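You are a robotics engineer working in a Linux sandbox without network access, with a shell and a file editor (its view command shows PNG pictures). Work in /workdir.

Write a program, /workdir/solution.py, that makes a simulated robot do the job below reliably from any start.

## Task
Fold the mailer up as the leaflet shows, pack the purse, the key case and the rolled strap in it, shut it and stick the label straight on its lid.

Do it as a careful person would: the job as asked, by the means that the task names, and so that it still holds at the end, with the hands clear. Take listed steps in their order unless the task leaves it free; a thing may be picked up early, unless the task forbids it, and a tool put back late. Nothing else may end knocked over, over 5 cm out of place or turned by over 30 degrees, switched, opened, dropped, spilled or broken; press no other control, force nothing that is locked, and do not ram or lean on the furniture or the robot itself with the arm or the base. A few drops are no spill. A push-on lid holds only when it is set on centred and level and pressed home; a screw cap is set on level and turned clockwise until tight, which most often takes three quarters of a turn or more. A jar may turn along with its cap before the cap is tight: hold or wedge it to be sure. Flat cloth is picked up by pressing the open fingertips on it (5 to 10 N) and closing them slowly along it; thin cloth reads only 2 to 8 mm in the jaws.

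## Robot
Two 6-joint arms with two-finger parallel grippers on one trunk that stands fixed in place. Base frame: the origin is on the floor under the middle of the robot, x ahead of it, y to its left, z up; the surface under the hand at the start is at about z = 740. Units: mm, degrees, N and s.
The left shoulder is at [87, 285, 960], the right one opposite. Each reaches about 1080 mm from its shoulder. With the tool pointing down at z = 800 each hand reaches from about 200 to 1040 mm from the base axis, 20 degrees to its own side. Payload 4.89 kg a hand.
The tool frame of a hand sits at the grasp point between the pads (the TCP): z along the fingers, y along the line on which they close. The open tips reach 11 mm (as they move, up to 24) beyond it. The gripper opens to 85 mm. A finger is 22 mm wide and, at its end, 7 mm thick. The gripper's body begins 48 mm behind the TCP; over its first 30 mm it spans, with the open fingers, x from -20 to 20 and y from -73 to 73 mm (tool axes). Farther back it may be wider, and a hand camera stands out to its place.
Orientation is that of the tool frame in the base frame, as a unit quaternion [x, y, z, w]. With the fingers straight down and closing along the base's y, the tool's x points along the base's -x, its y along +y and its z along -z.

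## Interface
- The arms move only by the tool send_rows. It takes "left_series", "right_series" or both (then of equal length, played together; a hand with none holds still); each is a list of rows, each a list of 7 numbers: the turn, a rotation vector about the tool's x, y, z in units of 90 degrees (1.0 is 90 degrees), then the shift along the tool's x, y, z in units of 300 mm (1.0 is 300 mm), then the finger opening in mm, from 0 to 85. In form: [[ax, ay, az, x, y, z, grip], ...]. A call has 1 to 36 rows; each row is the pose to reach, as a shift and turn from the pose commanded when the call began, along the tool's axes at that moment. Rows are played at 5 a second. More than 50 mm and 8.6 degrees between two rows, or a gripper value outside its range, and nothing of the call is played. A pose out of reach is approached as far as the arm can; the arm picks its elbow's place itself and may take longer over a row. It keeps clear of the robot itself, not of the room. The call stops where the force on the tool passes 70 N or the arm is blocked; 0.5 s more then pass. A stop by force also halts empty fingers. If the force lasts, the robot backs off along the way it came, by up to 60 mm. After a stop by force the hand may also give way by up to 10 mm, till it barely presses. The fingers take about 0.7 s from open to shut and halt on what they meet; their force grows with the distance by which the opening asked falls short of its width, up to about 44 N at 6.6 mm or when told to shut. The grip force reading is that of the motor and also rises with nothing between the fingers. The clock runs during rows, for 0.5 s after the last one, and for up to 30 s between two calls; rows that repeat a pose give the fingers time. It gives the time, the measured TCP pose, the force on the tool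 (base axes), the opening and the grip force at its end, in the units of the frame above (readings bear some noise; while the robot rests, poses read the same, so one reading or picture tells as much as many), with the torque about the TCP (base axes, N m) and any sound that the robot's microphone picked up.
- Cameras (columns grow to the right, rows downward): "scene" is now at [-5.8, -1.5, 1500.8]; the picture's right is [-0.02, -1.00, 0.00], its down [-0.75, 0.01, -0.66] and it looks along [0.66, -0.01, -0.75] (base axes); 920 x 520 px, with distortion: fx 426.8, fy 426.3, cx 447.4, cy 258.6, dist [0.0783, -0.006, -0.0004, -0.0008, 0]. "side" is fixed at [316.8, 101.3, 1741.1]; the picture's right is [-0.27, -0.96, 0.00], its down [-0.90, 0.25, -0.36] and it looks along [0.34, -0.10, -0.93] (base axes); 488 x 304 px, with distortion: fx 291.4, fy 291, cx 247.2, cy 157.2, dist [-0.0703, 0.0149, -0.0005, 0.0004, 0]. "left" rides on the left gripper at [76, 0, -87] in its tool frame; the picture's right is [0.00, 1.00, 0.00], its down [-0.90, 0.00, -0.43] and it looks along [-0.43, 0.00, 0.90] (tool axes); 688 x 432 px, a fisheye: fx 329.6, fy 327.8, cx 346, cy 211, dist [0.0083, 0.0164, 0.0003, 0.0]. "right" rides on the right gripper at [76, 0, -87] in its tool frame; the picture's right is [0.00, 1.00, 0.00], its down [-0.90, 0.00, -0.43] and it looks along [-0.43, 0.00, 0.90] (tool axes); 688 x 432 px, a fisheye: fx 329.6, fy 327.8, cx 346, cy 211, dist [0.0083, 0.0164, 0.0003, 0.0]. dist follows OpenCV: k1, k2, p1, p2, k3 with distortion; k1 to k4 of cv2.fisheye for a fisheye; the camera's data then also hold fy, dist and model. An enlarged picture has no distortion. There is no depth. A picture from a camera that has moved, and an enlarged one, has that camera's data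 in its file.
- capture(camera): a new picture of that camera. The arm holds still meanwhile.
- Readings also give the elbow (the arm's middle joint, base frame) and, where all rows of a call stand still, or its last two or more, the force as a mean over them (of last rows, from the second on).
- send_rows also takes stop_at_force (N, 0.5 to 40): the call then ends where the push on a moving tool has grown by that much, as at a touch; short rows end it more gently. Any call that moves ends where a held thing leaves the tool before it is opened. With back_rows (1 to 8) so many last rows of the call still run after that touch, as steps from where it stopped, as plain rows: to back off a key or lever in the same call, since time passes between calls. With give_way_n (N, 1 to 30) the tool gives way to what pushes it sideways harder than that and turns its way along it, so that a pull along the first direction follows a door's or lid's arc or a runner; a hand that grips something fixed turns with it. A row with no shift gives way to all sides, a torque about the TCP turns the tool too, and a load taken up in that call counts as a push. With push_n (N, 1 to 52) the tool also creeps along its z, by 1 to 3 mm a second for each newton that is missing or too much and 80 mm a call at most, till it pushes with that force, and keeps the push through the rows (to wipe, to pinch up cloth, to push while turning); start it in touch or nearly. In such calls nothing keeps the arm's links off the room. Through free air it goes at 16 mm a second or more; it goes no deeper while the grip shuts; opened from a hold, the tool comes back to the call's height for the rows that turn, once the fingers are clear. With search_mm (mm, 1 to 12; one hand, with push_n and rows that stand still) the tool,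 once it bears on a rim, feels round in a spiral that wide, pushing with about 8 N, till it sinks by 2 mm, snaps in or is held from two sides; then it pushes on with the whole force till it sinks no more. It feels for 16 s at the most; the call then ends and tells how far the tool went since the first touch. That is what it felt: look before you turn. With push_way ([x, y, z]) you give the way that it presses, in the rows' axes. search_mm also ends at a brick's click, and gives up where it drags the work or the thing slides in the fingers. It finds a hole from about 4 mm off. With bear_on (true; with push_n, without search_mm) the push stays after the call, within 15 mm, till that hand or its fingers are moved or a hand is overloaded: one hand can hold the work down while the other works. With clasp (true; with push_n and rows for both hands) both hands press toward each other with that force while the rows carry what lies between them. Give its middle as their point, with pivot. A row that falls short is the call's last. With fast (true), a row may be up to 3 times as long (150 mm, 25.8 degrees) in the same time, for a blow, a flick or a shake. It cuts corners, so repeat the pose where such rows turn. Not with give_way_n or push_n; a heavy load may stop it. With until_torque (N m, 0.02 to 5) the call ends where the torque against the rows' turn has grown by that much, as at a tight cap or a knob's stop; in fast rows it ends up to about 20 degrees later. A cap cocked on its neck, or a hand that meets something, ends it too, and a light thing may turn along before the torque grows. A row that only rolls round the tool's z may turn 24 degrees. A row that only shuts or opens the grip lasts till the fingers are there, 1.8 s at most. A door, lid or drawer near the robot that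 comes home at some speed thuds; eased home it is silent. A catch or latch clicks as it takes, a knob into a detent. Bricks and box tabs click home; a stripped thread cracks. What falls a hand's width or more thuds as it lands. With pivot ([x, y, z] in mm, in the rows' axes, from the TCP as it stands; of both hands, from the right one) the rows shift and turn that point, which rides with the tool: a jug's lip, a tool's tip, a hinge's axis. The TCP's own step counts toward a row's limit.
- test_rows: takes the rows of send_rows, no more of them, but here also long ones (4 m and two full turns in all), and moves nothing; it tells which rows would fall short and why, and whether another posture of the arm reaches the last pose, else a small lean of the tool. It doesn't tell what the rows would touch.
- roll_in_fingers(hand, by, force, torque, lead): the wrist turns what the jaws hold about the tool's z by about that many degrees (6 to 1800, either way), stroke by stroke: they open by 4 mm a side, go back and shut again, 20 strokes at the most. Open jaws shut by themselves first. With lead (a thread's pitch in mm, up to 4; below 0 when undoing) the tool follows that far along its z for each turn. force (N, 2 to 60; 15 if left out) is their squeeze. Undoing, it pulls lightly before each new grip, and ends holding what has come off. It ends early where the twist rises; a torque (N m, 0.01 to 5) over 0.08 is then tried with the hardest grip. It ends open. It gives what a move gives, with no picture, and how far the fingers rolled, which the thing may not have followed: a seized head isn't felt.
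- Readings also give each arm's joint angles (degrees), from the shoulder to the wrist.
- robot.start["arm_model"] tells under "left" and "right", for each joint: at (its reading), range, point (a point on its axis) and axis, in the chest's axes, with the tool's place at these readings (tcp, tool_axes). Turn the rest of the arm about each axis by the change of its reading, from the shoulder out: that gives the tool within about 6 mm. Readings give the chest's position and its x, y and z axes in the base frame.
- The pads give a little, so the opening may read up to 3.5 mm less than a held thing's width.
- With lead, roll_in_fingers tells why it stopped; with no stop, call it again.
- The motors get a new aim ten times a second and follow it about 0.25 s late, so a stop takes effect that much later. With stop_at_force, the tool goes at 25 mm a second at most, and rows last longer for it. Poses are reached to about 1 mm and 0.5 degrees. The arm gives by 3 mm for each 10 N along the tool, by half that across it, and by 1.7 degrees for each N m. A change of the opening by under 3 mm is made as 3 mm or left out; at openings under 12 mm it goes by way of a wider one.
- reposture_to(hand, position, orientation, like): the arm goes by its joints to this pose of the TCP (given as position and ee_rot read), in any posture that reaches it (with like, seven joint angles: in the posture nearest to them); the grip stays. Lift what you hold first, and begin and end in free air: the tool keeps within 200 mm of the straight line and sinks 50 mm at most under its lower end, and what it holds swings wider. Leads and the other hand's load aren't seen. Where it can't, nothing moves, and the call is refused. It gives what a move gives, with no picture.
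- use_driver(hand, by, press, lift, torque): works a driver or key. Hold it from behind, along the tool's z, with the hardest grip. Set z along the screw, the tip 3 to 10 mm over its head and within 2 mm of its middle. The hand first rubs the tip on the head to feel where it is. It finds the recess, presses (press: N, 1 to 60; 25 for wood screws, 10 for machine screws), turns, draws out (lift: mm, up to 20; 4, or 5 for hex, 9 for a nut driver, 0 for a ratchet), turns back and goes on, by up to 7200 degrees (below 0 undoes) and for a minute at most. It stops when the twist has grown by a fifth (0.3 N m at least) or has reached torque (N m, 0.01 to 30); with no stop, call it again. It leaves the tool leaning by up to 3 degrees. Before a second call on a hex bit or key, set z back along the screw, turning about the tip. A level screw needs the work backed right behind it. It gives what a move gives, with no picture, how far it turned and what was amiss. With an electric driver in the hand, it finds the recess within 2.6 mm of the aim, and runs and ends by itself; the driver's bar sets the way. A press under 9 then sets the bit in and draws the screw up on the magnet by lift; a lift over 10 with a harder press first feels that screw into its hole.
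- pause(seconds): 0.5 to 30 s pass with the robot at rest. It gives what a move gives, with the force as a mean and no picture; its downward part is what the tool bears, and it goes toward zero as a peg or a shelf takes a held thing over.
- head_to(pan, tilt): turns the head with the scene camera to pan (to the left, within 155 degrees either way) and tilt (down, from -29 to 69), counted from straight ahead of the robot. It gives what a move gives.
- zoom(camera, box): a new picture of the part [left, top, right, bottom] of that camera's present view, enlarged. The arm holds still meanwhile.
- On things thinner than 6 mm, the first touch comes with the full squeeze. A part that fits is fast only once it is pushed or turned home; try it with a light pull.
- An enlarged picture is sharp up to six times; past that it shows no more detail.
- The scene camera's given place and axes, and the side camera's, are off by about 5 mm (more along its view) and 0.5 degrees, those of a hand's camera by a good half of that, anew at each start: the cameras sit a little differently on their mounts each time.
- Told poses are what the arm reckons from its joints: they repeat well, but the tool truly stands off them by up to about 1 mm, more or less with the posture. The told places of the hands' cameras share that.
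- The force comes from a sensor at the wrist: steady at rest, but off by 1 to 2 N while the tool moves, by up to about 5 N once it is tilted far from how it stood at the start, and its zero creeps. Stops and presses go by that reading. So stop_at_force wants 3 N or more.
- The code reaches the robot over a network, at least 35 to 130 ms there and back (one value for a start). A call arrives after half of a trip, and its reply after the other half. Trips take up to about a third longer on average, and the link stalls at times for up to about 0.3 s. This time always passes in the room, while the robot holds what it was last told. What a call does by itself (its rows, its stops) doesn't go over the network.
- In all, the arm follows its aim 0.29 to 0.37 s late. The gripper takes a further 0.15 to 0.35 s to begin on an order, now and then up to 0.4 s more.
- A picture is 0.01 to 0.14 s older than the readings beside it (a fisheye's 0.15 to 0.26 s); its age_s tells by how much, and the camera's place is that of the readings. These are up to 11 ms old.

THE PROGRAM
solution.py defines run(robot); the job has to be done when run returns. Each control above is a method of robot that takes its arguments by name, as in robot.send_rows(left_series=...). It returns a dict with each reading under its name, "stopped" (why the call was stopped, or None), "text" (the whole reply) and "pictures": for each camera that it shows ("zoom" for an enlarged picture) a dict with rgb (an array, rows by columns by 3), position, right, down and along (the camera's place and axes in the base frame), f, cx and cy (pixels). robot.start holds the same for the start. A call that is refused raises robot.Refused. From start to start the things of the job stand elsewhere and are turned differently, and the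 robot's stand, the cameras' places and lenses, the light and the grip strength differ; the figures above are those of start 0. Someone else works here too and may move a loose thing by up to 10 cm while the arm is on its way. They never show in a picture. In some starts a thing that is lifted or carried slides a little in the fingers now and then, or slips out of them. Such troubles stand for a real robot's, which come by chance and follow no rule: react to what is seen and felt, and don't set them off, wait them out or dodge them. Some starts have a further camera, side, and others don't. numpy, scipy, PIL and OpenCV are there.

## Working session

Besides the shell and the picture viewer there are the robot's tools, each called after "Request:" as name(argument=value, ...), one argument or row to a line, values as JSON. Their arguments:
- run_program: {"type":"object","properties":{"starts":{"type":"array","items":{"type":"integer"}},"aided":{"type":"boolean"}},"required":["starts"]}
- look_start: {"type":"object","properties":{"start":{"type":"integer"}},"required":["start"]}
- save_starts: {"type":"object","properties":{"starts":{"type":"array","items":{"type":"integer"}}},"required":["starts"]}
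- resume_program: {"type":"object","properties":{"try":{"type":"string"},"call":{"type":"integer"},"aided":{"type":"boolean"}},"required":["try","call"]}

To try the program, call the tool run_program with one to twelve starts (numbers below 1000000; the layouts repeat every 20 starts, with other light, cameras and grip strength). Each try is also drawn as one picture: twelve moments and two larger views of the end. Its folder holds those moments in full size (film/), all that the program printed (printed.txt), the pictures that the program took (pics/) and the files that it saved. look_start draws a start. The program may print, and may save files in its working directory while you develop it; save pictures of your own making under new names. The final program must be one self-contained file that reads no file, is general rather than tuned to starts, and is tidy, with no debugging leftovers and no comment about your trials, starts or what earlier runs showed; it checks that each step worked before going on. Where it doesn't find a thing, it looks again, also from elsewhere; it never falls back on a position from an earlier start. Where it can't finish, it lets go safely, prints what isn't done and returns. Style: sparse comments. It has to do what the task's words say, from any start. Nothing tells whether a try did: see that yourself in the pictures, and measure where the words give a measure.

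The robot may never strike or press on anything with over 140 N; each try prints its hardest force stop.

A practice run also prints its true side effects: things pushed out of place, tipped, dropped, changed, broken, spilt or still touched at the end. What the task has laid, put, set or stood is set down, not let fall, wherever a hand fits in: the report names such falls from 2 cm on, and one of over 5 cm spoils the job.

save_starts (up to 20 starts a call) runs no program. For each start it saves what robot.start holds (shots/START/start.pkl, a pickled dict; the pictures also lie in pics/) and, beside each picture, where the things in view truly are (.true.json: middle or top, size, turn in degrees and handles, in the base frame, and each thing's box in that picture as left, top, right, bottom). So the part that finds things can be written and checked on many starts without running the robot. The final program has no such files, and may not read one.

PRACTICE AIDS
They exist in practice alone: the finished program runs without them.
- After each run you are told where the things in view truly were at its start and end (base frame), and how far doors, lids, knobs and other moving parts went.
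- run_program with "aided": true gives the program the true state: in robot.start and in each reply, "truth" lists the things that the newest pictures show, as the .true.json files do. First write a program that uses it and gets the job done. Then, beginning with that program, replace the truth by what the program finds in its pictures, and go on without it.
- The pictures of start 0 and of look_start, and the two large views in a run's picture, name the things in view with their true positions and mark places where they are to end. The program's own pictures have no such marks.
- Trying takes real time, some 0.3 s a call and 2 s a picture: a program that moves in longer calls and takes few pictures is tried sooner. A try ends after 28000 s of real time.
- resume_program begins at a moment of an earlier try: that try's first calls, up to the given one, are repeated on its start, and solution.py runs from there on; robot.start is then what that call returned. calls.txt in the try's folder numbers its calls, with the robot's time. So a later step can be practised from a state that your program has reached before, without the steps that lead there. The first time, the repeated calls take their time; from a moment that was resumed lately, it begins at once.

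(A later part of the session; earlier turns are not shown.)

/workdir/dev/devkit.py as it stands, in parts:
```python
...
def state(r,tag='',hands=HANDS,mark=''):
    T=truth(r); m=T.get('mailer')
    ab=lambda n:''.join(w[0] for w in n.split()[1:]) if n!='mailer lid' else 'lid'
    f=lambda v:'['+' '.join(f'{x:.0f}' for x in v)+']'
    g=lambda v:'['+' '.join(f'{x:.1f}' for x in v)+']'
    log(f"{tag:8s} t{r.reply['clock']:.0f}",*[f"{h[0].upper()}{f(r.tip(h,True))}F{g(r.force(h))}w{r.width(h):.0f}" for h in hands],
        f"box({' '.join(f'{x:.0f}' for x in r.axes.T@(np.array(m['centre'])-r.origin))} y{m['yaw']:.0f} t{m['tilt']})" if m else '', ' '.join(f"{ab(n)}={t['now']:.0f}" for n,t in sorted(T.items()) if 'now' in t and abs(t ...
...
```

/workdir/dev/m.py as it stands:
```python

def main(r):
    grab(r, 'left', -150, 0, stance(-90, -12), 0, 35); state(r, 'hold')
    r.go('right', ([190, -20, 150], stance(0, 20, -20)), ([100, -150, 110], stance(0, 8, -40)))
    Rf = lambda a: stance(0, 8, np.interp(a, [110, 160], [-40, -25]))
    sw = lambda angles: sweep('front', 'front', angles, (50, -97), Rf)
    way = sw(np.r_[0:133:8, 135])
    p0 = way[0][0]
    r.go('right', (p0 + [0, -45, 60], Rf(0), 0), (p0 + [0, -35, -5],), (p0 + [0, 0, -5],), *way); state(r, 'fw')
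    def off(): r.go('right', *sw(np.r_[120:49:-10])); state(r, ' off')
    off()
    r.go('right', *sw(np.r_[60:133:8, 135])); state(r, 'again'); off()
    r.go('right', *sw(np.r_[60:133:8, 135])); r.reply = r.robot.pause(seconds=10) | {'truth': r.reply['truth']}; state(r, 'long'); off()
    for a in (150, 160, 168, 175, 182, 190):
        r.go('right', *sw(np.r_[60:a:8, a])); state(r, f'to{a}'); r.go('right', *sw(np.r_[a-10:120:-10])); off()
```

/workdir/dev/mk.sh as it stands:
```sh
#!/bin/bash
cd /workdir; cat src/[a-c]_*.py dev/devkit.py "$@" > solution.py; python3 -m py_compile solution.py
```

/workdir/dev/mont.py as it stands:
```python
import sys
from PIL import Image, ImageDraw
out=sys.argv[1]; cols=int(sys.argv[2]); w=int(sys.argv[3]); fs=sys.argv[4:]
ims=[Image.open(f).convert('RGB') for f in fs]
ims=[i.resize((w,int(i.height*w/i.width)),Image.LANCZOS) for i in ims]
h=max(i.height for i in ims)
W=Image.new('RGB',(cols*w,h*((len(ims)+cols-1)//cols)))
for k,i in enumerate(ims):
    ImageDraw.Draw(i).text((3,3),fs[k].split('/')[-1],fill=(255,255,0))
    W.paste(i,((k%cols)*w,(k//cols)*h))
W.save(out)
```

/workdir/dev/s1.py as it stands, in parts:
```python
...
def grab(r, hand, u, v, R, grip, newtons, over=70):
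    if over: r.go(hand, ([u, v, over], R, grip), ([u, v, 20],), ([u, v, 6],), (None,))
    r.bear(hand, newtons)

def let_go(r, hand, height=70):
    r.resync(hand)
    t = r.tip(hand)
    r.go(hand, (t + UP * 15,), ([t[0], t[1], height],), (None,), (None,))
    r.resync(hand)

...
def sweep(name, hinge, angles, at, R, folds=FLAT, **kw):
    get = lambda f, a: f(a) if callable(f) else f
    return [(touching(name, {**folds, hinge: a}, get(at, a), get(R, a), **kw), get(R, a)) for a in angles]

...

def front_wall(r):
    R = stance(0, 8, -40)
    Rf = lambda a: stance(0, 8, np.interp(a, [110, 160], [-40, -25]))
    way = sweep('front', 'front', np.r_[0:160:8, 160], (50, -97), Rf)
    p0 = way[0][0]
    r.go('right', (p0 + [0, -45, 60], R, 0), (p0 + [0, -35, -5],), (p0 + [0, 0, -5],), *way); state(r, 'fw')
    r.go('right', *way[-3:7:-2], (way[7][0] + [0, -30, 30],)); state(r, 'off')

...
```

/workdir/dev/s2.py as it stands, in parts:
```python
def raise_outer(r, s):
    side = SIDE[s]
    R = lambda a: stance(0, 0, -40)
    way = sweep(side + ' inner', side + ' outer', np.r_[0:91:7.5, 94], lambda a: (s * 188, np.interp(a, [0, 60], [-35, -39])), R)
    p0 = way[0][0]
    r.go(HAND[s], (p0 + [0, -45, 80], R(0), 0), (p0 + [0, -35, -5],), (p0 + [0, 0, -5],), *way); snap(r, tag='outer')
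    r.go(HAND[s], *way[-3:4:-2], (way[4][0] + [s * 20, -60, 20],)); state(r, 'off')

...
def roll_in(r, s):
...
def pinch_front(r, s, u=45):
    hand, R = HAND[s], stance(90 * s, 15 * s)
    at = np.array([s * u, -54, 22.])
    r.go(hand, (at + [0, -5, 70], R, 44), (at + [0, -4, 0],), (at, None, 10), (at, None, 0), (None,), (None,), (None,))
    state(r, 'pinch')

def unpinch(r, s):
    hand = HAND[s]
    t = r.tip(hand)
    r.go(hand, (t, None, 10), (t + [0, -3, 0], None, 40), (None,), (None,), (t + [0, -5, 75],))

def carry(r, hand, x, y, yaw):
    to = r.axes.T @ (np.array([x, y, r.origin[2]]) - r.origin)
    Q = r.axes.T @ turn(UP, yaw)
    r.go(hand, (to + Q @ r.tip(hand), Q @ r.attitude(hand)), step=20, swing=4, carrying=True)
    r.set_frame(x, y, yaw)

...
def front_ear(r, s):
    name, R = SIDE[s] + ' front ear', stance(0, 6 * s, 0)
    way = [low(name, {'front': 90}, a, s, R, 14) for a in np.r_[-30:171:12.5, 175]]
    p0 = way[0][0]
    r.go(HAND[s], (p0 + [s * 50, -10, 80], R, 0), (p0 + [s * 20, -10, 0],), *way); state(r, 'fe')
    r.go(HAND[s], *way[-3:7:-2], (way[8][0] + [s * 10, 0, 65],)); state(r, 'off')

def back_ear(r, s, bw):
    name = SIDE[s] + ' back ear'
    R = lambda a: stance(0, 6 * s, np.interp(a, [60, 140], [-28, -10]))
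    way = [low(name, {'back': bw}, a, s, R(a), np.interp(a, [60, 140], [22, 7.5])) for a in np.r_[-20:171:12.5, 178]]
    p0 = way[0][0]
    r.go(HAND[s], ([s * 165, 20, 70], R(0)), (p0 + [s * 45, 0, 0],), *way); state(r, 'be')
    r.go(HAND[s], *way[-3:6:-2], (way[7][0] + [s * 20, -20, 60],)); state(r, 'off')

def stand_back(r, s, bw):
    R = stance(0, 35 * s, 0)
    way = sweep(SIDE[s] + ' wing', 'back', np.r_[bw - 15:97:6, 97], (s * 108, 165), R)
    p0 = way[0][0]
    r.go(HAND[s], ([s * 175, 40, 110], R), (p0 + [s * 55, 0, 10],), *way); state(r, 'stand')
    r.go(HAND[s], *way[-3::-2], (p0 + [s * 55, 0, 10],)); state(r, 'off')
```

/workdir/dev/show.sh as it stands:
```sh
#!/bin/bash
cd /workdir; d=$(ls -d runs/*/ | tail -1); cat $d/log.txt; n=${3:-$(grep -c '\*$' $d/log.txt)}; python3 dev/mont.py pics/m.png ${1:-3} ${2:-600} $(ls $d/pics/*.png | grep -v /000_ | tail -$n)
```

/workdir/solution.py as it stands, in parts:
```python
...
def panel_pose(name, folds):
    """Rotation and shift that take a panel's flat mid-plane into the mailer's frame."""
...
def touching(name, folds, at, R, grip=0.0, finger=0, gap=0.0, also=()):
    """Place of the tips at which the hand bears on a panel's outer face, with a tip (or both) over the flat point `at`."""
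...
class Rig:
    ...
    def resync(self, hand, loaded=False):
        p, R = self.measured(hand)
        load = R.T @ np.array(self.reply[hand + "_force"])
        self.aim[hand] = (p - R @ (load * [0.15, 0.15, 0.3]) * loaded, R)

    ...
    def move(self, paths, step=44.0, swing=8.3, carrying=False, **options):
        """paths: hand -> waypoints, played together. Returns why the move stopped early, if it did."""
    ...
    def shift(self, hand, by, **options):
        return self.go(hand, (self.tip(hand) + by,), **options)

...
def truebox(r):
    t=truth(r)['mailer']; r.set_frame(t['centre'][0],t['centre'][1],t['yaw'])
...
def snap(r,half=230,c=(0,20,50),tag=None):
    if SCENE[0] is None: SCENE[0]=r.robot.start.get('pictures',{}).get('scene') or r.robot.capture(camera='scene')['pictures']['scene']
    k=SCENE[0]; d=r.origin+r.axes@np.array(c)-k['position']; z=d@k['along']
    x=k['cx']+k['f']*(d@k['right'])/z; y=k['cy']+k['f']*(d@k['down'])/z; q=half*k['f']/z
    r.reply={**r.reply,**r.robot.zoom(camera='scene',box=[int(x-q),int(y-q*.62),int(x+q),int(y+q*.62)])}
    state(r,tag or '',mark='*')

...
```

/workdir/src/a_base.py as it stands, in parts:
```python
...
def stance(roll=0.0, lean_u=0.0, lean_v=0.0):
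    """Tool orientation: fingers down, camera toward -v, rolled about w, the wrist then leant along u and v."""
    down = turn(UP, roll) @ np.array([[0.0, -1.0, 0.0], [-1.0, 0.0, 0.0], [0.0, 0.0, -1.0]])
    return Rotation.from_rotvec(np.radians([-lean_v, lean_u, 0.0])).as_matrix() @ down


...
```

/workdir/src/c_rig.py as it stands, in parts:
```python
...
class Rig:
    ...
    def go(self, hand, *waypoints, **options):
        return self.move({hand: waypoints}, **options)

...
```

Request:
resume_program(
  try="025_start0",
  call=45,
  aided=true,
)

```text
start 0: the program ran to its end; ended at 158 s after 28 calls; force stops 0; side effects: parcel left inner is still touched; picture: runs/026_start0/film.png
truly, at the start (base frame, mm): mailer middle [637.0, 42.0, 741.0], turned -81.0 degrees; purse middle [617.0, 347.0, 758.0], turned -77.0 degrees; mailer inside top [641.0, 43.0, 743.0], turned -81.0 degrees; key case middle [702.0, 357.0, 758.0], turned -88.0 degrees; rolled strap middle [786.0, 366.0, 759.0], turned 97.0 degrees; label middle [633.0, -272.0, 815.0], turned -82.0 degrees; label feeder middle [692.0, -263.0, 777.0], turned -82.0 degrees; mailer right inner wall middle [665.0, -138.0, 741.0], turned to 0.0 degrees (shut 90.0, open 0.0); mailer right wall top middle [660.0, -108.0, 741.0], turned to 0.0 degrees (shut 90.0, open 0.0); mailer right front ear middle [575.0, -82.0, 741.0], turned to -0.0 degrees (shut 90.0, open 0.0); mailer right outer wall middle [655.0, -77.0, 741.0], turned to -0.0 degrees (shut 90.0, open 0.0); mailer right back ear middle [734.0, -58.0, 741.0], turned to 0.0 degrees (shut 90.0, open 0.0); mailer front wall middle [557.0, 30.0, 741.0], turned to -0.0 degrees (shut 90.0, open 0.0); mailer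 left inner wall middle [610.0, 222.0, 741.0], turned to 0.0 degrees (shut 90.0, open 0.0); order board middle [702.0, 357.0, 744.0], turned -83.0 degrees; mailer right lid wing middle [813.0, -34.0, 741.0], turned to 0.0 degrees (shut 90.0, open 0.0)
truly, at the end (base frame, mm): mailer middle [649.0, 31.0, 742.0], turned -77.0 degrees; purse middle [617.0, 347.0, 758.0], turned -77.0 degrees; mailer inside top [653.0, 32.0, 743.0], turned -77.0 degrees; key case middle [702.0, 357.0, 758.0], turned -88.0 degrees; rolled strap middle [786.0, 366.0, 759.0], turned 97.0 degrees; label middle [633.0, -272.0, 815.0], turned -82.0 degrees; mailer left wall top middle [615.0, 179.0, 741.0], turned to -1.3 degrees (shut 90.0, open 0.0); mailer left inner wall middle [608.0, 209.0, 741.0], turned to 1.5 degrees (shut 90.0, open 0.0); mailer left outer wall middle [622.0, 149.0, 741.0], turned to -0.0 degrees (shut 90.0, open 0.0); mailer left back ear middle [691.0, 151.0, 769.0], turned to -41.5 degrees (shut 90.0, open 0.0); mailer front wall middle [570.0, 13.0, 747.0], turned to 11.1 degrees (shut 90.0, open 0.0); mailer left front ear middle [546.0, 124.0, 747.0], turned to 0.0 degrees (shut 90.0, open 0.0); mailer left lid wing middle [668.0, 140.0, 849.0], turned to 1.0 degrees (shut 90.0, open 0.0); mailer right front ear middle [597.0, -97.0, 747.0], turned to 0.1 degrees (shut 90.0, open 0.0); mailer back wall middle [699.0, 43.0, 769.0], turned to 95.0 degrees (shut 90.0, open 0.0); mailer lid middle [692.0, 41.0, 848.0], turned to 1.1 degrees (shut 90.0, open 0.0)
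truly, parts that move: mailer right inner wall turns from 90 (shut) to 0 (open) degrees: 0 at the start, 0 to 0 on the way, 0 at the end; mailer right wall top turns from 90 (shut) to 0 (open) degrees: 0 at the start, 0 to 0.5 on the way, 0.5 at the end; mailer right front ear turns from 90 (shut) to 0 (open) degrees: -0 at the start, -0 to 0.1 on the way, 0.1 at the end; mailer right outer wall turns from 90 (shut) to 0 (open) degrees: -0 at the start, -0 to 0.1 on the way, 0.1 at the end; mailer right back ear turns from 90 (shut) to 0 (open) degrees: 0 at the start, -78.8 to 0.1 on the way, -41.6 at the end; mailer front wall turns from 90 (shut) to 0 (open) degrees: -0 at the start, -0 to 56 on the way, 11.1 at the end; mailer left inner wall turns from 90 (shut) to 0 (open) degrees: 0 at the start, 0 to 2.4 on the way, 1.5 at the end; mailer right lid wing turns from 90 (shut) to 0 (open) degrees: 0 at the start, 0 to 0.1 on the way, 0.1 at the end
```

```bash
cd /workdir && cat runs/026_start0/log.txt | sed 's/L\[[^R]*R/R/'
```

```text
start    t74 R[146 138 181]F[-0.4 0.6 0.0]w0 box(0 0 2 y-88 t0) lbe=-42 rbe=-42
hold     t78 R[146 138 182]F[0.0 0.5 -0.2]w0 box(0 0 2 y-88 t0) bw=98 lbe=-42
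fw       t86 R[53 -29 36]F[6.2 -7.1 0.7]w0 box(-5 35 22 y-77 t10) fw=56 lbe=-42 lfe=-2 liw=2 low=5 lwt=2
 off     t88 R[50 -92 26]F[0.2 -1.2 -0.9]w0 box(-3 36 2 y-77 t0) bw=95 fw=25 lbe=-42
again    t91 R[50 -26 35]F[-0.0 -0.8 -0.9]w0 box(-3 35 2 y-77 t0) bw=95 fw=25 lbe=-42
 off     t94 R[51 -92 26]F[-0.2 -1.1 -1.0]w0 box(-3 35 2 y-77 t0) bw=95 fw=25 lbe=-42
long     t108 R[51 -27 35]F[-0.8 -1.5 -0.8]w0 box(-3 35 2 y-77 t0) bw=95 fw=25 lbe=-42
 off     t110 R[51 -93 27]F[0.3 -0.8 -1.1]w0 box(-3 35 2 y-77 t0) bw=95 fw=25 lbe=-42
to150    t113 R[51 -19 25]F[-0.3 -0.8 -0.7]w0 box(-3 35 2 y-77 t0) bw=95 fw=25 lbe=-42
 off     t117 R[50 -92 26]F[-0.2 -1.2 -1.0]w0 box(-3 35 2 y-77 t0) bw=95 fw=25 lbe=-42
to160    t120 R[51 -15 19]F[-0.5 -0.8 -0.4]w0 box(-3 35 2 y-77 t0) bw=95 fw=25 lbe=-42
 off     t124 R[51 -92 26]F[-0.7 -1.0 -1.4]w0 box(-3 35 2 y-77 t0) bw=95 fw=25 lbe=-42
to168    t128 R[50 -13 15]F[-0.8 -1.1 0.2]w0 box(-3 35 2 y-77 t0) bw=95 fw=24 lbe=-42
 off     t132 R[50 -92 26]F[-0.2 -1.3 -1.2]w0 box(-3 35 2 y-77 t0) bw=95 fw=24 lbe=-42
to175    t136 R[51 -12 12]F[-0.8 -1.6 3.6]w0 box(-3 35 1 y-77 t0) bw=95 fw=16 lbe=-42
 off     t140 R[51 -92 26]F[-0.3 -0.7 -1.2]w0 box(-3 35 2 y-77 t0) bw=95 fw=19 lbe=-42
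to182    t144 R[50 -12 9]F[0.5 -3.3 8.1]w0 box(-3 35 1 y-77 t0) bw=95 fw=8 lbe=-42
 off     t149 R[50 -92 26]F[-0.5 -1.6 -0.9]w0 box(-3 35 2 y-77 t0) bw=95 fw=18 lbe=-42
to190    t153 R[50 -12 7]F[0.7 -4.8 14.4]w0 box(-3 35 1 y-77 t0) bw=95 lbe=-42
 off     t158 R[51 -92 27]F[-0.2 -1.3 -0.7]w0 box(-3 35 2 y-77 t0) bw=95 fw=11 lbe=-42
```

```bash
cd /workdir && python3 - <<'EOF'
s=open('dev/m.py').read()
s=s.replace("""    grab(r, 'left', -150, 0, stance(-90, -12), 0, 35); state(r, 'hold')
    r.go('right', ([190, -20, 150], stance(0, 20, -20)), ([100, -150, 110], stance(0, 8, -40)))
""","""    let_go(r, 'left', 40); grab(r, 'left', -45, 22, stance(0, -12), 0, 40, 40); state(r, 'hold')
""")
open('dev/m.py','w').write(s)
EOF
dev/mk.sh dev/s1.py dev/s2.py dev/m.py
```

```text
(no output)
```

Request:
resume_program(
  try="019_start0",
  call=14,
  aided=true,
)

```text
start 0: the program ran to its end; ended at 117 s after 28 calls; force stops 0; side effects: parcel is still touched; picture: runs/027_start0/film.png
truly, at the start (base frame, mm): mailer middle [637.0, 42.0, 741.0], turned -81.0 degrees; purse middle [617.0, 347.0, 758.0], turned -77.0 degrees; mailer inside top [641.0, 43.0, 743.0], turned -81.0 degrees; key case middle [702.0, 357.0, 758.0], turned -88.0 degrees; rolled strap middle [786.0, 366.0, 759.0], turned 97.0 degrees; label middle [633.0, -272.0, 815.0], turned -82.0 degrees; label feeder middle [692.0, -263.0, 777.0], turned -82.0 degrees; mailer right inner wall middle [665.0, -138.0, 741.0], turned to 0.0 degrees (shut 90.0, open 0.0); mailer right wall top middle [660.0, -108.0, 741.0], turned to 0.0 degrees (shut 90.0, open 0.0); mailer right front ear middle [575.0, -82.0, 741.0], turned to -0.0 degrees (shut 90.0, open 0.0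); mailer right outer wall middle [655.0, -77.0, 741.0], turned to -0.0 degrees (shut 90.0, open 0.0); mailer right back ear middle [734.0, -58.0, 741.0], turned to 0.0 degrees (shut 90.0, open 0.0); mailer front wall middle [557.0, 30.0, 741.0], turned to -0.0 degrees (shut 90.0, open 0.0); mailer left inner wall middle [610.0, 222.0, 741.0], turned to 0.0 degrees (shut 90.0, open 0.0); order board middle [702.0, 357.0, 744.0], turned -83.0 degrees; mailer right lid wing middle [813.0, -34.0, 741.0], turned to 0.0 degrees (shut 90.0, open 0.0)
truly, at the end (base frame, mm): mailer middle [620.0, 26.0, 741.0], turned -87.0 degrees; purse middle [617.0, 347.0, 758.0], turned -77.0 degrees; mailer inside top [624.0, 26.0, 743.0], turned -87.0 degrees; key case middle [702.0, 357.0, 758.0], turned -88.0 degrees; rolled strap middle [786.0, 366.0, 759.0], turned 97.0 degrees; label middle [633.0, -272.0, 815.0], turned -82.0 degrees; mailer back wall middle [696.0, 31.0, 758.0], turned to 37.2 degrees (shut 90.0, open 0.0); mailer right front ear middle [559.0, -86.0, 769.0], turned to -39.7 degrees (shut 90.0, open 0.0); mailer left outer wall middle [613.0, 147.0, 742.0], turned to 0.3 degrees (shut 90.0, open 0.0); mailer front wall middle [568.0, 23.0, 769.0], turned to 93.7 degrees (shut 90.0, open 0.0); mailer left back ear middle [688.0, 144.0, 757.0], turned to 0.3 degrees (shut 90.0, open 0.0); mailer left wall top middle [611.0, 178.0, 742.0], turned to 0.4 degrees (shut 90.0, open 0.0); mailer left front ear middle [546.0, 130.0, 769.0], turned to -39.7 degrees (shut 90.0, open 0.0); mailer lid middle [759.0, 35.0, 807.0], turned to 0.1 degrees (shut 90.0, open 0.0); mailer left lid wing middle [754.0, 136.0, 807.0], turned to 0.4 degrees (shut 90.0, open 0.0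); mailer left inner wall middle [609.0, 208.0, 742.0], turned to -0.0 degrees (shut 90.0, open 0.0)
truly, parts that move: mailer right inner wall turns from 90 (shut) to 0 (open) degrees: 0 at the start, 0 to 0 on the way, 0 at the end; mailer right wall top turns from 90 (shut) to 0 (open) degrees: 0 at the start, 0 to 0.5 on the way, 0.5 at the end; mailer right front ear turns from 90 (shut) to 0 (open) degrees: -0 at the start, -78.2 to 0.1 on the way, -39.7 at the end; mailer right outer wall turns from 90 (shut) to 0 (open) degrees: -0 at the start, -0 to 0.3 on the way, 0.1 at the end; mailer right back ear turns from 90 (shut) to 0 (open) degrees: 0 at the start, 0 to 0.1 on the way, 0.1 at the end; mailer front wall turns from 90 (shut) to 0 (open) degrees: -0 at the start, -0 to 161.1 on the way, 93.7 at the end; mailer left inner wall turns from 90 (shut) to 0 (open) degrees: 0 at the start, 0 to 0 on the way, -0 at the end; mailer right lid wing turns from 90 (shut) to 0 (open) degrees: 0 at the start, 0 to 0 on the way, 0 at the end
```

```bash
cd /workdir && cat runs/027_start0/log.txt | sed 's/L\[[^R]*R/R/'
```

```text
start    t34 R[55 -147 59]F[-0.3 -0.7 -1.3]w0 box(0 0 1 y-88 t0) bw=37
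hold     t40 R[55 -148 59]F[0.3 -0.8 -0.7]w0 box(0 0 1 y-88 t0) bw=37
fw       t45 R[50 -27 37]F[-0.1 -4.4 0.0]w0 box(1 1 1 y-87 t0) bw=37 fw=131
 off     t48 R[50 -92 26]F[-0.3 -1.0 -0.4]w0 box(1 2 1 y-87 t0) bw=37 fw=66
again    t51 R[50 -27 35]F[-0.3 -4.3 0.3]w0 box(1 2 1 y-87 t0) bw=37 fw=132
 off     t53 R[50 -92 26]F[-0.0 -1.3 -1.1]w0 box(1 2 1 y-87 t0) bw=37 fw=70
long     t67 R[50 -27 36]F[-0.3 -2.5 0.8]w0 box(1 2 1 y-87 t0) bw=37 fw=131
 off     t69 R[50 -91 26]F[-0.0 -0.9 -0.9]w0 box(1 2 1 y-87 t0) bw=37 fw=77
to150    t73 R[50 -20 28]F[-0.2 -6.7 6.4]w0 box(1 3 1 y-87 t0) bw=37 fw=142 lfe=-14 rfe=-14
 off     t76 R[50 -91 26]F[-0.3 -1.1 -0.3]w0 box(1 3 1 y-87 t0) bw=37 fw=80 lfe=-2 rfe=-2
to160    t80 R[50 -17 25]F[1.1 -11.5 13.0]w0 box(1 3 1 y-87 t0) bw=37 fw=147 lfe=-27 rfe=-27
 off     t84 R[50 -92 26]F[-0.4 -1.0 -1.2]w0 box(1 3 1 y-87 t0) bw=37 fw=83 lfe=-12 rfe=-12
to168    t87 R[50 -15 22]F[-0.1 -9.6 14.7]w0 box(1 3 1 y-87 t0) bw=37 fw=152 lfe=-44 rfe=-44
 off     t91 R[50 -91 26]F[0.6 -1.2 -1.5]w0 box(1 3 1 y-87 t0) bw=37 fw=86 lfe=-25 rfe=-25
to175    t95 R[50 -14 17]F[0.9 -9.2 14.7]w0 box(1 4 1 y-87 t0) bw=37 fw=158 lfe=-69 rfe=-69
 off     t100 R[50 -91 26]F[-0.2 -0.8 -1.1]w0 box(1 4 1 y-87 t0) bw=37 fw=89 lfe=-32 rfe=-32
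to182    t104 R[50 -13 16]F[2.0 -11.1 21.9]w0 box(1 4 1 y-87 t0) bw=37 fw=160 lfe=-75 rfe=-75
 off     t108 R[50 -92 26]F[-0.3 -1.2 -1.2]w0 box(1 4 1 y-87 t0) bw=37 fw=92 lfe=-36 rfe=-36
to190    t113 R[50 -13 16]F[3.6 -13.2 32.7]w0 box(1 4 1 y-87 t0) bw=37 fw=161 lfe=-78 rfe=-78
 off     t117 R[50 -92 26]F[-0.2 -1.2 -1.1]w0 box(1 4 1 y-87 t0) bw=37 fw=94 lfe=-40 rfe=-40
```

```bash
cd /workdir && ls runs/023_start0; cat runs/023_start0/log.txt | cut -c1-200
```

```text
calls.txt
film
film.png
log.txt
pics
printed.txt
solution.py
start    t67 L[-180 1 4]F[1.0 -2.2 30.1]w78 R[143 143 178]F[-0.1 0.9 -0.5]w0 box(0 0 2 y-87 t0) lbe=-5 lfe=-12 rbe=-5
pinch    t75 L[-45 -55 11]F[1.1 0.3 -0.4]w3 R[220 -0 181]F[-0.4 0.4 -0.6]w0 box(-1 0 2 y-87 t0) bw=75 fw=90 lbe=-5 lfe=-12 rfe=-12
B        t76 L[-45 -55 11]F[0.9 0.6 -0.1]w3 R[219 67 181]F[-0.4 0.2 -0.3]w0 box(0 0 2 y-90 t0) bw=74 fw=90 lbe=-5 lfe=-12*
fe       t82 L[-45 -55 11]F[-0.8 -1.1 -0.7]w3 R[56 -37 13]F[1.0 2.0 -0.2]w0 box(-0 -1 2 y-90 t0) bw=73 fw=90 lfe=-12 rbe=-5 rfe=172
off      t84 L[-44 -54 11]F[0.6 0.4 -0.6]w3 R[128 -26 79]F[-0.3 -0.1 -0.6]w0 box(0 0 2 y-90 t0) fw=90 lfe=-12 rbe=-5 rfe=89
be       t90 L[-45 -54 11]F[-0.1 2.3 -0.4]w3 R[55 43 7]F[0.9 -3.2 0.2]w0 box(-1 1 2 y-89 t0) bw=66 fw=89 lfe=-12 rbe=172 rfe=89
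off      t92 L[-45 -54 11]F[0.2 0.4 -0.8]w3 R[142 13 80]F[-0.4 -0.6 -1.4]w0 box(0 0 2 y-90 t0) fw=90 lfe=-12 rbe=89 rfe=89
free     t98 L[-170 -92 97]F[1.2 0.7 -0.9]w40 R[169 -60 111]F[-0.3 -0.4 -0.8]w0 box(0 3 1 y-91 t0) lfe=-12 rbe=89 rfe=89
pinch    t103 L[-170 -92 97]F[1.0 0.6 -0.6]w40 R[45 -55 23]F[-0.8 0.3 2.5]w3 box(-0 -1 2 y-90 t0) bw=65 fw=90 lfe=-12 rbe=89 rfe=89
fe       t110 L[-55 -37 3]F[-1.7 3.5 1.1]w0 R[45 -55 22]F[1.4 -2.0 1.4]w3 box(-1 -2 2 y-89 t1) bw=66 fw=91 lbe=-5 lfe=172 rbe=89 rfe=89
off      t112 L[-128 -27 66]F[0.4 -0.1 -1.1]w0 R[45 -55 23]F[-0.8 0.4 1.7]w3 box(-0 -1 2 y-90 t0) fw=90 lbe=-5 lfe=89 rbe=89 rfe=89
be       t118 L[-55 42 4]F[-6.3 -8.6 18.7]w0 R[47 -54 23]F[4.1 2.6 -0.5]w3 box(3 2 1 y-92 t0) bw=72 fw=90 lbe=172 lfe=89 rbe=89 rfe=89
off      t120 L[-142 13 68]F[0.5 0.5 0.0]w0 R[45 -55 24]F[0.5 -0.4 0.9]w3 box(1 -1 2 y-90 t0) fw=90 lbe=90 lfe=89 rbe=89 rfe=89
ears     t120 L[-142 13 68]F[0.5 0.5 0.0]w0 R[45 -55 24]F[0.5 -0.4 0.9]w3 box(1 -1 2 y-90 t0) fw=90 lbe=90 lfe=89 rbe=89 rfe=89*
stand    t125 L[-110 52 101]F[1.3 1.5 -0.7]w0 R[45 -55 22]F[0.1 -1.3 -0.1]w3 box(-0 -1 3 y-90 t3) bw=92 fw=92 lbe=90 llw=4 lid=2 rbe=89 rfe=89
off      t127 L[-164 149 64]F[1.5 -0.2 -1.0]w0 R[46 -55 23]F[0.7 -0.1 1.4]w3 box(1 -1 2 y-90 t0) bw=77 fw=90 lbe=90 lfe=89 rbe=89 rfe=89
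outer    t134 L[-101 -40 85]F[-0.8 -0.7 1.1]w0 R[46 -55 23]F[0.7 -0.0 2.3]w3 box(1 -1 2 y-90 t0) fw=90 lbe=90 lfe=90 liw=4 low=90 lwt=5 rbe=89 rfe=89*
off      t136 L[-212 -99 26]F[-0.1 0.2 0.8]w0 R[46 -55 23]F[0.1 0.6 1.1]w3 box(1 -1 2 y-90 t0) bw=74 fw=90 lfe=89 rbe=89 rfe=89
up       t140 L[-136 -6 90]F[-0.8 0.2 -0.3]w55 R[46 -55 23]F[0.0 0.6 1.0]w3 box(1 -1 2 y-90 t0) fw=90 lbe=90 lfe=89 liw=3 low=87 lwt=4 rbe=89 rfe=89
over     t143 L[-78 -6 45]F[0.6 -0.9 4.0]w57 R[46 -55 23]F[0.7 0.7 1.6]w3 box(1 -0 1 y-90 t0) fw=90 lbe=98 lfe=91 liw=49 low=90 lwt=60 rbe=89 rfe=89*
half     t146 L[-77 -5 30]F[-4.3 -5.4 22.0]w41 R[46 -55 23]F[0.7 2.6 0.2]w3 box(1 -0 1 y-90 t0) fw=90 lbe=90 lfe=90 liw=106 low=89 lwt=42 rbe=89 rfe=89*
down     t150 L[-80 -5 21]F[19.8 -3.9 34.1]w40 R[44 -54 24]F[-5.9 4.1 1.6]w3 box(-1 0 2 y-90 t0) bw=75 fw=90 lbe=89 lfe=90 liw=116 low=90 lwt=47 rbe=89 rfe=89*
pinch    t152 L[-81 -5 19]F[17.6 -3.4 30.1]w39 R[44 -54 24]F[-7.6 4.0 1.5]w3 box(-1 0 2 y-90 t0) bw=76 fw=90 lbe=89 lfe=90 liw=116 low=90 lwt=52 rbe=89 rfe=89*
   > stopped in row 3 (left hand): the held thing left the tool; the commanded pose is now the measured one
off      t158 L[-208 -5 148]F[0.4 0.3 -0.2]w29 R[45 -55 23]F[-0.4 0.2 0.2]w3 box(-0 -1 2 y-90 t0) bw=75 fw=90 lfe=89 liw=68 lwt=30 rbe=89 rfe=89*
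```

```bash
cd /workdir && sed -n '/^def roll_in/,/^def pinch_front/p;/^def main/,$p' runs/023_start0/solution.py; sed -n '/^def main/,$p' runs/019_start0/solution.py | head -12
```

```text
def roll_in(r, s):
    side, hand = SIDE[s], HAND[s]
    R = stance()
    def at(outer, over, grip):
        top = min(90, over * 0.55)
        folds = {side + ' outer': outer, side + ' top': top, side + ' inner': over - top}
        a = np.radians(outer)
        return touching(side + ' inner', folds, (s * (206.5 - 13 * np.sin(a) + 10 * np.cos(a)), np.interp(outer, [60, 90], [-10, -5])), R, grip, finger=s), R, grip
    way = [at(a, 0, np.interp(a, [40, 80], [15, 55])) for a in np.r_[30:91:10]] + [at(90, a, 55) for a in np.r_[10:101:10]]
    def pinch(over):
        p, _, g = at(90, over, 55)
        for _ in range(3):
            g = max(0, min(55, 95 - s * p[0] + g / 2)); p = at(90, over, g)[0]
        return p, R, g
    last = [pinch(a) for a in np.r_[110:176:6.5]]
    p0 = way[0][0]
    r.go(hand, (p0 + [s * 5, -60, 10], R, 15), (p0 + [s * 5, 0, 0],), *way[:7]); state(r, 'up')
    r.go(hand, *way[7:]); snap(r, tag='over')
    r.go(hand, *[w for w in last[:5] for _ in (0, 1)]); snap(r, tag='half')
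    r.go(hand, *[w for w in last[5:] for _ in (0, 1)]); snap(r, tag='down')
    r.go(hand, (None, None, 0), (None,), (None,), (None,)); snap(r, tag='pinch')
    r.go(hand, (None, None, 30), (None,), (None,)); r.shift(hand, [0, 0, 90]); r.shift(hand, [s * 120, 0, 40]); snap(r, tag='off')


def pinch_front(r, s, u=45):
def main(r):
    let_go(r, 'left', 110); r.go('right', ([220, 0, 180], stance())); truebox(r)
    pinch_front(r, -1)
    carry(r, 'left', 528 + 32, 25, -90); snap(r, tag='B')
    front_ear(r, 1); back_ear(r, 1, 76)
    r.go('right', ([170, -60, 110],))
    unpinch(r, -1); r.go('left', ([-170, -90, 110],)); state(r, 'free')
    pinch_front(r, 1)
    front_ear(r, -1); back_ear(r, -1, 70); snap(r, tag='ears')
    stand_back(r, -1, 66)
    r.go('left', ([-190, -90, 110],))
    raise_outer(r, -1)
    roll_in(r, -1)
def main(r):
    square(r, 522, 25); truebox(r)
    tilt_floor(r); truebox(r)
    front_wall(r); truebox(r)
    back_wall(r); truebox(r)
    let_go(r, 'left', 110); r.go('right', ([220, 0, 180], stance())); state(r, 'free')
    ears(r, 1, 79, 79)
    let_go(r, 'left', 110); truebox(r)
    ears(r, -1, 79, 79)
    let_go(r, 'right', 110)
    r.move({HAND[s]: [([s * 260, 0, 200], stance())] for s in SIDE}); snap(r, tag='end')
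```

```bash
cd /workdir && python3 - <<'EOF'
s=open('dev/s1.py').read()
i=s.index('def front_wall')
s=s[:i]+'''def crease(r, hand, name, angle, newtons, seconds):
    normal = panel_pose(name, {name: angle})[0][:, 2]
    r.go(hand, *[(None,)] * int(seconds * 5), push_n=newtons, push_way=normal)

def front_wall(r):
    R = stance(0, 8, -40)
    Rf = lambda a: stance(0, 8, np.interp(a, [110, 160], [-40, -25]))
    way = sweep('front', 'front', np.r_[0:142:8, 144], (50, -97), Rf)
    p0 = way[0][0]
    r.go('right', (p0 + [0, -45, 60], R, 0), (p0 + [0, -35, -5],), (p0 + [0, 0, -5],), *way); state(r, 'fw')
    crease(r, 'right', 'front', 145, 12, 14); state(r, 'held')
    r.go('right', *way[-2:7:-2], (way[7][0] + [0, -30, 30],), (None,), (None,)); r.resync('right'); state(r, 'off')

def back_wall(r):
    let_go(r, 'left', 90)
    R = stance(0, 40, 0)
    way = sweep('tuck', 'back', np.r_[28:131:6], lambda a: (np.interp(a, [40, 90], [64, 50]), 232), R, also=('lid', 'right wing'))
    R2 = stance(0, 15, 22)
    down = [(touching('back', {'back': 128}, (np.interp(f, [0, 1], [50, 0]), np.interp(f, [0, 1], [232, 98])), Q, also=('lid', 'tuck', 'right wing')), Q)
            for f in np.linspace(0, 1, 9)[1:] for Q in [stance(0, 40 - 25 * f, 22 * f)]]
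    last = sweep('back', 'back', np.r_[134:146:5], (0, 98), R2)
    p0 = way[0][0]
    r.move({'left': [([-175, 0, 70], stance(-90, -12), 0)], 'right': [([130, -100, 130], stance(0, 20, -20)), ([170, 100, 170], R), (p0 + [70, 0, 50],)]})
    grab(r, 'left', -175, 0, stance(-90, -12), 0, 35); state(r, 'hold')
    r.go('right', (p0 + [35, 0, 0],), *way, *down, *last); state(r, 'bw')
    crease(r, 'right', 'back', 145, 16, 14); state(r, 'held')
    r.go('right', *down[::-1], *way[-3:5:-2]); r.shift('right', [90, 0, 20]); r.go('right', (None,), (None,)); r.resync('right'); state(r, 'off')
'''
open('dev/s1.py','w').write(s)
s=open('dev/s2.py').read()
s=s.replace("np.r_[-30:171:12.5, 175]","np.r_[-32:171:12.5, 175]").replace("np.r_[-20:171:12.5, 178]","np.r_[-32:171:12.5, 178]")
s=s.replace("def roll_in(r, s)","def vpinch(r, s)")
old=open('runs/023_start0/solution.py').read()
s+=old[old.index('def roll_in'):old.index('def pinch_front')]
open('dev/s2.py','w').write(s)
EOF
cat > dev/m.py <<'EOF'

def main(r):
    let_go(r, 'left', 40); grab(r, 'left', -45, 22, stance(0, -12), 0, 40, 40)
    front_wall(r); truebox(r)
    back_wall(r)
    let_go(r, 'left', 110); r.go('right', ([220, 0, 180], stance())); truebox(r); snap(r, tag='walls')
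    pinch_front(r, -1)
    carry(r, 'left', 528 + 32, 25, -90); state(r, 'B')
    front_ear(r, 1); back_ear(r, 1, 86)
    r.go('right', ([170, -60, 110],))
    unpinch(r, -1); r.go('left', ([-170, -90, 110],)); state(r, 'free')
    pinch_front(r, 1)
    front_ear(r, -1); back_ear(r, -1, 80); snap(r, tag='ears')
    stand_back(r, -1, 72)
    r.go('left', ([-190, -90, 110],))
    raise_outer(r, -1)
    roll_in(r, -1)
EOF
dev/mk.sh dev/s1.py dev/s2.py dev/m.py
```

```text
(no output)
```

Request:
resume_program(
  try="019_start0",
  call=14,
  aided=true,
)

```text
start 0: the program ran to its end; ended at 195 s after 56 calls; force stops 0; side effects: parcel front is still touched; picture: runs/028_start0/film.png
truly, at the start (base frame, mm): mailer middle [637.0, 42.0, 741.0], turned -81.0 degrees; purse middle [617.0, 347.0, 758.0], turned -77.0 degrees; mailer inside top [641.0, 43.0, 743.0], turned -81.0 degrees; key case middle [702.0, 357.0, 758.0], turned -88.0 degrees; rolled strap middle [786.0, 366.0, 759.0], turned 97.0 degrees; label middle [633.0, -272.0, 815.0], turned -82.0 degrees; label feeder middle [692.0, -263.0, 777.0], turned -82.0 degrees; mailer right inner wall middle [665.0, -138.0, 741.0], turned to 0.0 degrees (shut 90.0, open 0.0); mailer right wall top middle [660.0, -108.0, 741.0], turned to 0.0 degrees (shut 90.0, open 0.0); mailer right front ear middle [575.0, -82.0, 741.0], turned to -0.0 degrees (shut 90.0, open 0.0); mailer right outer wall middle [655.0, -77.0, 741.0], turned to -0.0 degrees (shut 90.0, open 0.0); mailer right back ear middle [734.0, -58.0, 741.0], turned to 0.0 degrees (shut 90.0, open 0.0); mailer front wall middle [557.0, 30.0, 741.0], turned to -0.0 degrees (shut 90.0, open 0.0); mailer left inner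 wall middle [610.0, 222.0, 741.0], turned to 0.0 degrees (shut 90.0, open 0.0); order board middle [702.0, 357.0, 744.0], turned -83.0 degrees; mailer right lid wing middle [813.0, -34.0, 741.0], turned to 0.0 degrees (shut 90.0, open 0.0)
truly, at the end (base frame, mm): mailer middle [560.0, 25.0, 744.0], turned -90.0 degrees; purse middle [617.0, 347.0, 758.0], turned -77.0 degrees; mailer inside top [564.0, 25.0, 745.0], turned -90.0 degrees; key case middle [702.0, 357.0, 758.0], turned -88.0 degrees; rolled strap middle [786.0, 366.0, 759.0], turned 97.0 degrees; label middle [633.0, -272.0, 815.0], turned -82.0 degrees; mailer right front ear middle [529.0, -64.0, 768.0], turned to 92.2 degrees (shut 90.0, open 0.0); mailer front wall middle [506.0, 25.0, 771.0], turned to 89.9 degrees (shut 90.0, open 0.0); mailer right outer wall middle [559.0, -96.0, 741.0], turned to 1.3 degrees (shut 90.0, open 0.0); mailer right wall top middle [559.0, -127.0, 742.0], turned to 0.3 degrees (shut 90.0, open 0.0); mailer back wall middle [617.0, 25.0, 771.0], turned to 82.8 degrees (shut 90.0, open 0.0); mailer right back ear middle [628.0, -86.0, 766.0], turned to -29.8 degrees (shut 90.0, open 0.0); mailer left lid wing middle [625.0, 125.0, 854.0], turned to 6.4 degrees (shut 90.0, open 0.0); mailer left front ear middle [529.0, 115.0, 772.0], turned to 89.5 degrees (shut 90.0, open 0.0); mailer lid middle [627.0, 23.0, 850.0], turned to -0.1 degrees (shut 90.0, open 0.0); mailer left inner wall middle [560.0, 111.0, 776.0], turned to 108.5 degrees (shut 90.0, open 0.0)
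truly, parts that move: mailer right inner wall turns from 90 (shut) to 0 (open) degrees: 0 at the start, 0 to 0 on the way, -0 at the end; mailer right wall top turns from 90 (shut) to 0 (open) degrees: 0 at the start, 0 to 0.5 on the way, 0.3 at the end; mailer right front ear turns from 90 (shut) to 0 (open) degrees: -0 at the start, -50.1 to 172 on the way, 92.2 at the end; mailer right outer wall turns from 90 (shut) to 0 (open) degrees: -0 at the start, -0.4 to 1.6 on the way, 1.3 at the end; mailer right back ear turns from 90 (shut) to 0 (open) degrees: 0 at the start, -68.3 to 0.1 on the way, -29.8 at the end; mailer front wall turns from 90 (shut) to 0 (open) degrees: -0 at the start, -0 to 152.5 on the way, 89.9 at the end; mailer left inner wall turns from 90 (shut) to 0 (open) degrees: 0 at the start, 0 to 109.9 on the way, 108.5 at the end; mailer right lid wing turns from 90 (shut) to 0 (open) degrees: 0 at the start, -1.4 to 0.1 on the way, -1.4 at the end
```

```bash
cd /workdir && dev/show.sh 4 480
```

```text
start    t34 L[-56 27 2]F[-1.1 -3.5 24.3]w51 R[55 -147 59]F[-0.3 -0.7 -1.3]w0 box(0 0 1 y-88 t0) bw=37
fw       t46 L[-44 23 2]F[-2.1 -6.7 40.0]w0 R[50 -22 33]F[0.5 -6.5 2.9]w0 box(1 1 1 y-87 t0) bw=37 fw=138 lfe=-5 rfe=-5
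held     t62 L[-44 24 2]F[-0.9 -4.1 38.7]w0 R[50 -15 22]F[0.5 -5.2 9.9]w0 box(1 2 1 y-87 t0) bw=37 fw=152 lfe=-50 rfe=-50
off      t64 L[-44 24 2]F[-1.1 -4.0 39.7]w0 R[50 -120 57]F[-0.4 -0.7 -1.0]w0 box(1 2 1 y-87 t0) bw=37 fw=90 lfe=-22 rfe=-22
hold     t73 L[-175 -0 4]F[-0.1 -8.3 34.2]w0 R[135 228 100]F[0.2 0.7 -0.2]w0 box(-1 0 2 y-87 t0) lfe=-22
bw       t80 L[-175 0 4]F[-0.4 -8.3 34.2]w0 R[1 24 34]F[0.4 7.2 7.1]w0 box(-1 -1 1 y-87 t0) bw=139 fw=90 lbe=-4 lfe=-22 rbe=-4
held     t96 L[-175 0 4]F[-0.1 -7.2 34.4]w0 R[0 12 18]F[1.4 8.9 13.6]w0 box(-0 -3 1 y-88 t0) bw=159 fw=76 lbe=-68 lfe=-22 lid=-7 rbe=-68
off      t102 L[-175 0 4]F[0.0 -7.2 34.1]w0 R[146 136 178]F[-0.4 0.6 -0.6]w0 box(-0 -3 2 y-88 t0) bw=96 fw=76 lbe=-35 lfe=-22
walls    t105 L[-175 -0 96]F[0.5 0.2 -0.6]w0 R[221 7 180]F[-0.6 0.3 -0.2]w0 box(0 0 2 y-88 t0) lbe=-35 lfe=-22*
pinch    t109 L[-45 -54 23]F[0.3 -0.6 0.2]w3 R[221 8 180]F[-0.6 0.3 -0.8]w0 box(1 -0 2 y-88 t0) bw=94 fw=90 lbe=-35 lfe=-22
B        t111 L[-45 -54 23]F[0.5 0.7 -0.5]w3 R[219 70 180]F[-0.7 -0.1 -0.2]w0 box(0 0 2 y-90 t0) bw=92 fw=90 lbe=-35 lfe=-22
fe       t118 L[-46 -54 23]F[-0.2 -1.7 -0.1]w3 R[55 -37 14]F[0.7 2.0 -1.0]w0 box(-0 -1 2 y-91 t0) bw=92 fw=90 lfe=-22 rbe=-35 rfe=172
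off      t119 L[-45 -54 23]F[0.7 0.2 -0.7]w3 R[128 -28 78]F[-0.2 -0.5 0.1]w0 box(0 0 2 y-90 t0) bw=91 fw=90 lfe=-22 rfe=92
be       t126 L[-46 -54 23]F[0.4 0.5 0.9]w3 R[53 41 7]F[0.3 -0.8 -0.1]w0 box(0 0 3 y-90 t1) bw=79 fw=90 lfe=-22 rbe=-35 rfe=92
off      t128 L[-46 -54 23]F[0.4 0.4 0.3]w3 R[148 19 82]F[-0.7 -1.2 -1.2]w0 box(0 0 4 y-90 t2) fw=91 lfe=-22 rbe=-35 rfe=92
free     t133 L[-171 -90 110]F[0.5 0.1 -0.7]w40 R[169 -60 110]F[-0.3 -1.0 -1.2]w0 box(0 0 2 y-90 t0) lfe=-22 rfe=92
pinch    t138 L[-171 -90 110]F[0.8 0.2 -1.1]w40 R[44 -54 22]F[-0.4 0.1 0.2]w3 box(-0 -1 2 y-90 t0) bw=79 fw=90 lfe=-22 rbe=-35 rfe=92
fe       t145 L[-56 -38 14]F[-0.7 1.5 -0.6]w0 R[44 -55 22]F[0.3 -1.1 0.0]w3 box(-0 -1 2 y-90 t0) bw=79 fw=90 lbe=-27 lfe=172 rfe=92
off      t147 L[-129 -27 79]F[0.2 0.1 -0.5]w0 R[44 -54 22]F[-0.4 0.0 -0.1]w3 box(-0 -1 2 y-90 t0) bw=79 fw=90 lfe=89 rfe=92
be       t153 L[-54 42 8]F[-0.6 -3.5 -0.4]w0 R[45 -53 22]F[0.4 3.6 -0.6]w3 box(2 2 2 y-91 t0) bw=79 fw=89 lbe=172 lfe=88 rfe=92
off      t155 L[-150 21 82]F[0.1 0.4 -0.1]w0 R[44 -54 22]F[-0.3 0.1 -0.3]w3 box(1 -1 2 y-90 t0) fw=90 lbe=89 lfe=88 rfe=92
ears     t155 L[-150 21 82]F[0.1 0.4 -0.1]w0 R[44 -54 22]F[-0.3 0.1 -0.3]w3 box(1 -1 2 y-90 t0) fw=90 lbe=89 lfe=88 rfe=92*
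stand    t160 L[-109 53 114]F[1.3 1.4 -1.0]w0 R[44 -54 21]F[-0.4 -0.5 -0.6]w3 box(-0 -1 3 y-90 t1) bw=92 fw=91 lbe=89 llw=4 lid=3 rbe=-30 rfe=92
off      t161 L[-163 141 87]F[1.5 0.1 -1.1]w0 R[44 -54 22]F[0.0 0.2 -0.5]w3 box(0 0 2 y-90 t0) bw=92 fw=90 lfe=88 rbe=-30 rfe=92
outer    t169 L[-102 -40 98]F[-1.1 0.1 0.9]w0 R[44 -54 23]F[-0.0 -0.1 1.9]w3 box(-0 -1 4 y-90 t1) bw=80 fw=90 lbe=89 lfe=89 liw=5 low=88 lwt=6 rfe=92*
off      t171 L[-213 -97 39]F[-0.1 0.8 1.2]w0 R[44 -54 22]F[0.1 0.1 0.3]w3 box(0 0 4 y-90 t1) bw=80 fw=90 lfe=89 rbe=-30 rfe=92
up       t175 L[-135 -5 102]F[-0.3 -0.4 -0.1]w55 R[44 -54 23]F[-0.1 -0.1 1.2]w3 box(1 -0 4 y-90 t2) fw=90 lbe=89 lfe=89 liw=4 llw=6 low=85 lwt=4 rfe=92
over     t178 L[-79 -5 56]F[-0.6 -0.3 3.0]w55 R[45 -54 22]F[0.2 0.1 -0.7]w3 box(1 -0 3 y-90 t1) bw=81 fw=90 lbe=90 lfe=90 liw=36 llw=6 low=90 lwt=62 rfe=92*
half     t181 L[-78 -5 33]F[1.0 0.5 2.0]w36 R[44 -54 22]F[-1.7 -1.2 0.4]w3 box(-0 -1 3 y-90 t1) bw=82 fw=90 lbe=90 lfe=90 liw=64 llw=6 low=90 lwt=73 rfe=92*
   > stopped in row 12 (left hand): the held thing left the tool; the commanded pose is now the measured one
down     t188 L[-88 -5 18]F[-0.6 0.2 -0.5]w14 R[44 -54 23]F[1.0 -0.0 -0.2]w3 box(0 0 4 y-90 t1) bw=83 fw=90 lbe=89 lfe=90 liw=107 llw=6 low=90 lwt=70 rfe=92*
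pinch    t190 L[-89 -5 17]F[-3.3 0.5 0.3]w9 R[45 -54 23]F[2.8 -0.5 0.2]w3 box(1 -0 4 y-90 t1) bw=83 fw=90 lbe=90 lfe=90 liw=110 llw=6 low=90 lwt=70 rfe=92*
off      t195 L[-208 -6 148]F[0.7 -0.0 -0.4]w30 R[44 -54 23]F[-0.1 -0.3 0.0]w3 box(0 0 4 y-90 t1) bw=83 fw=90 lfe=90 liw=108 llw=6 rbe=-30 rfe=92*
```

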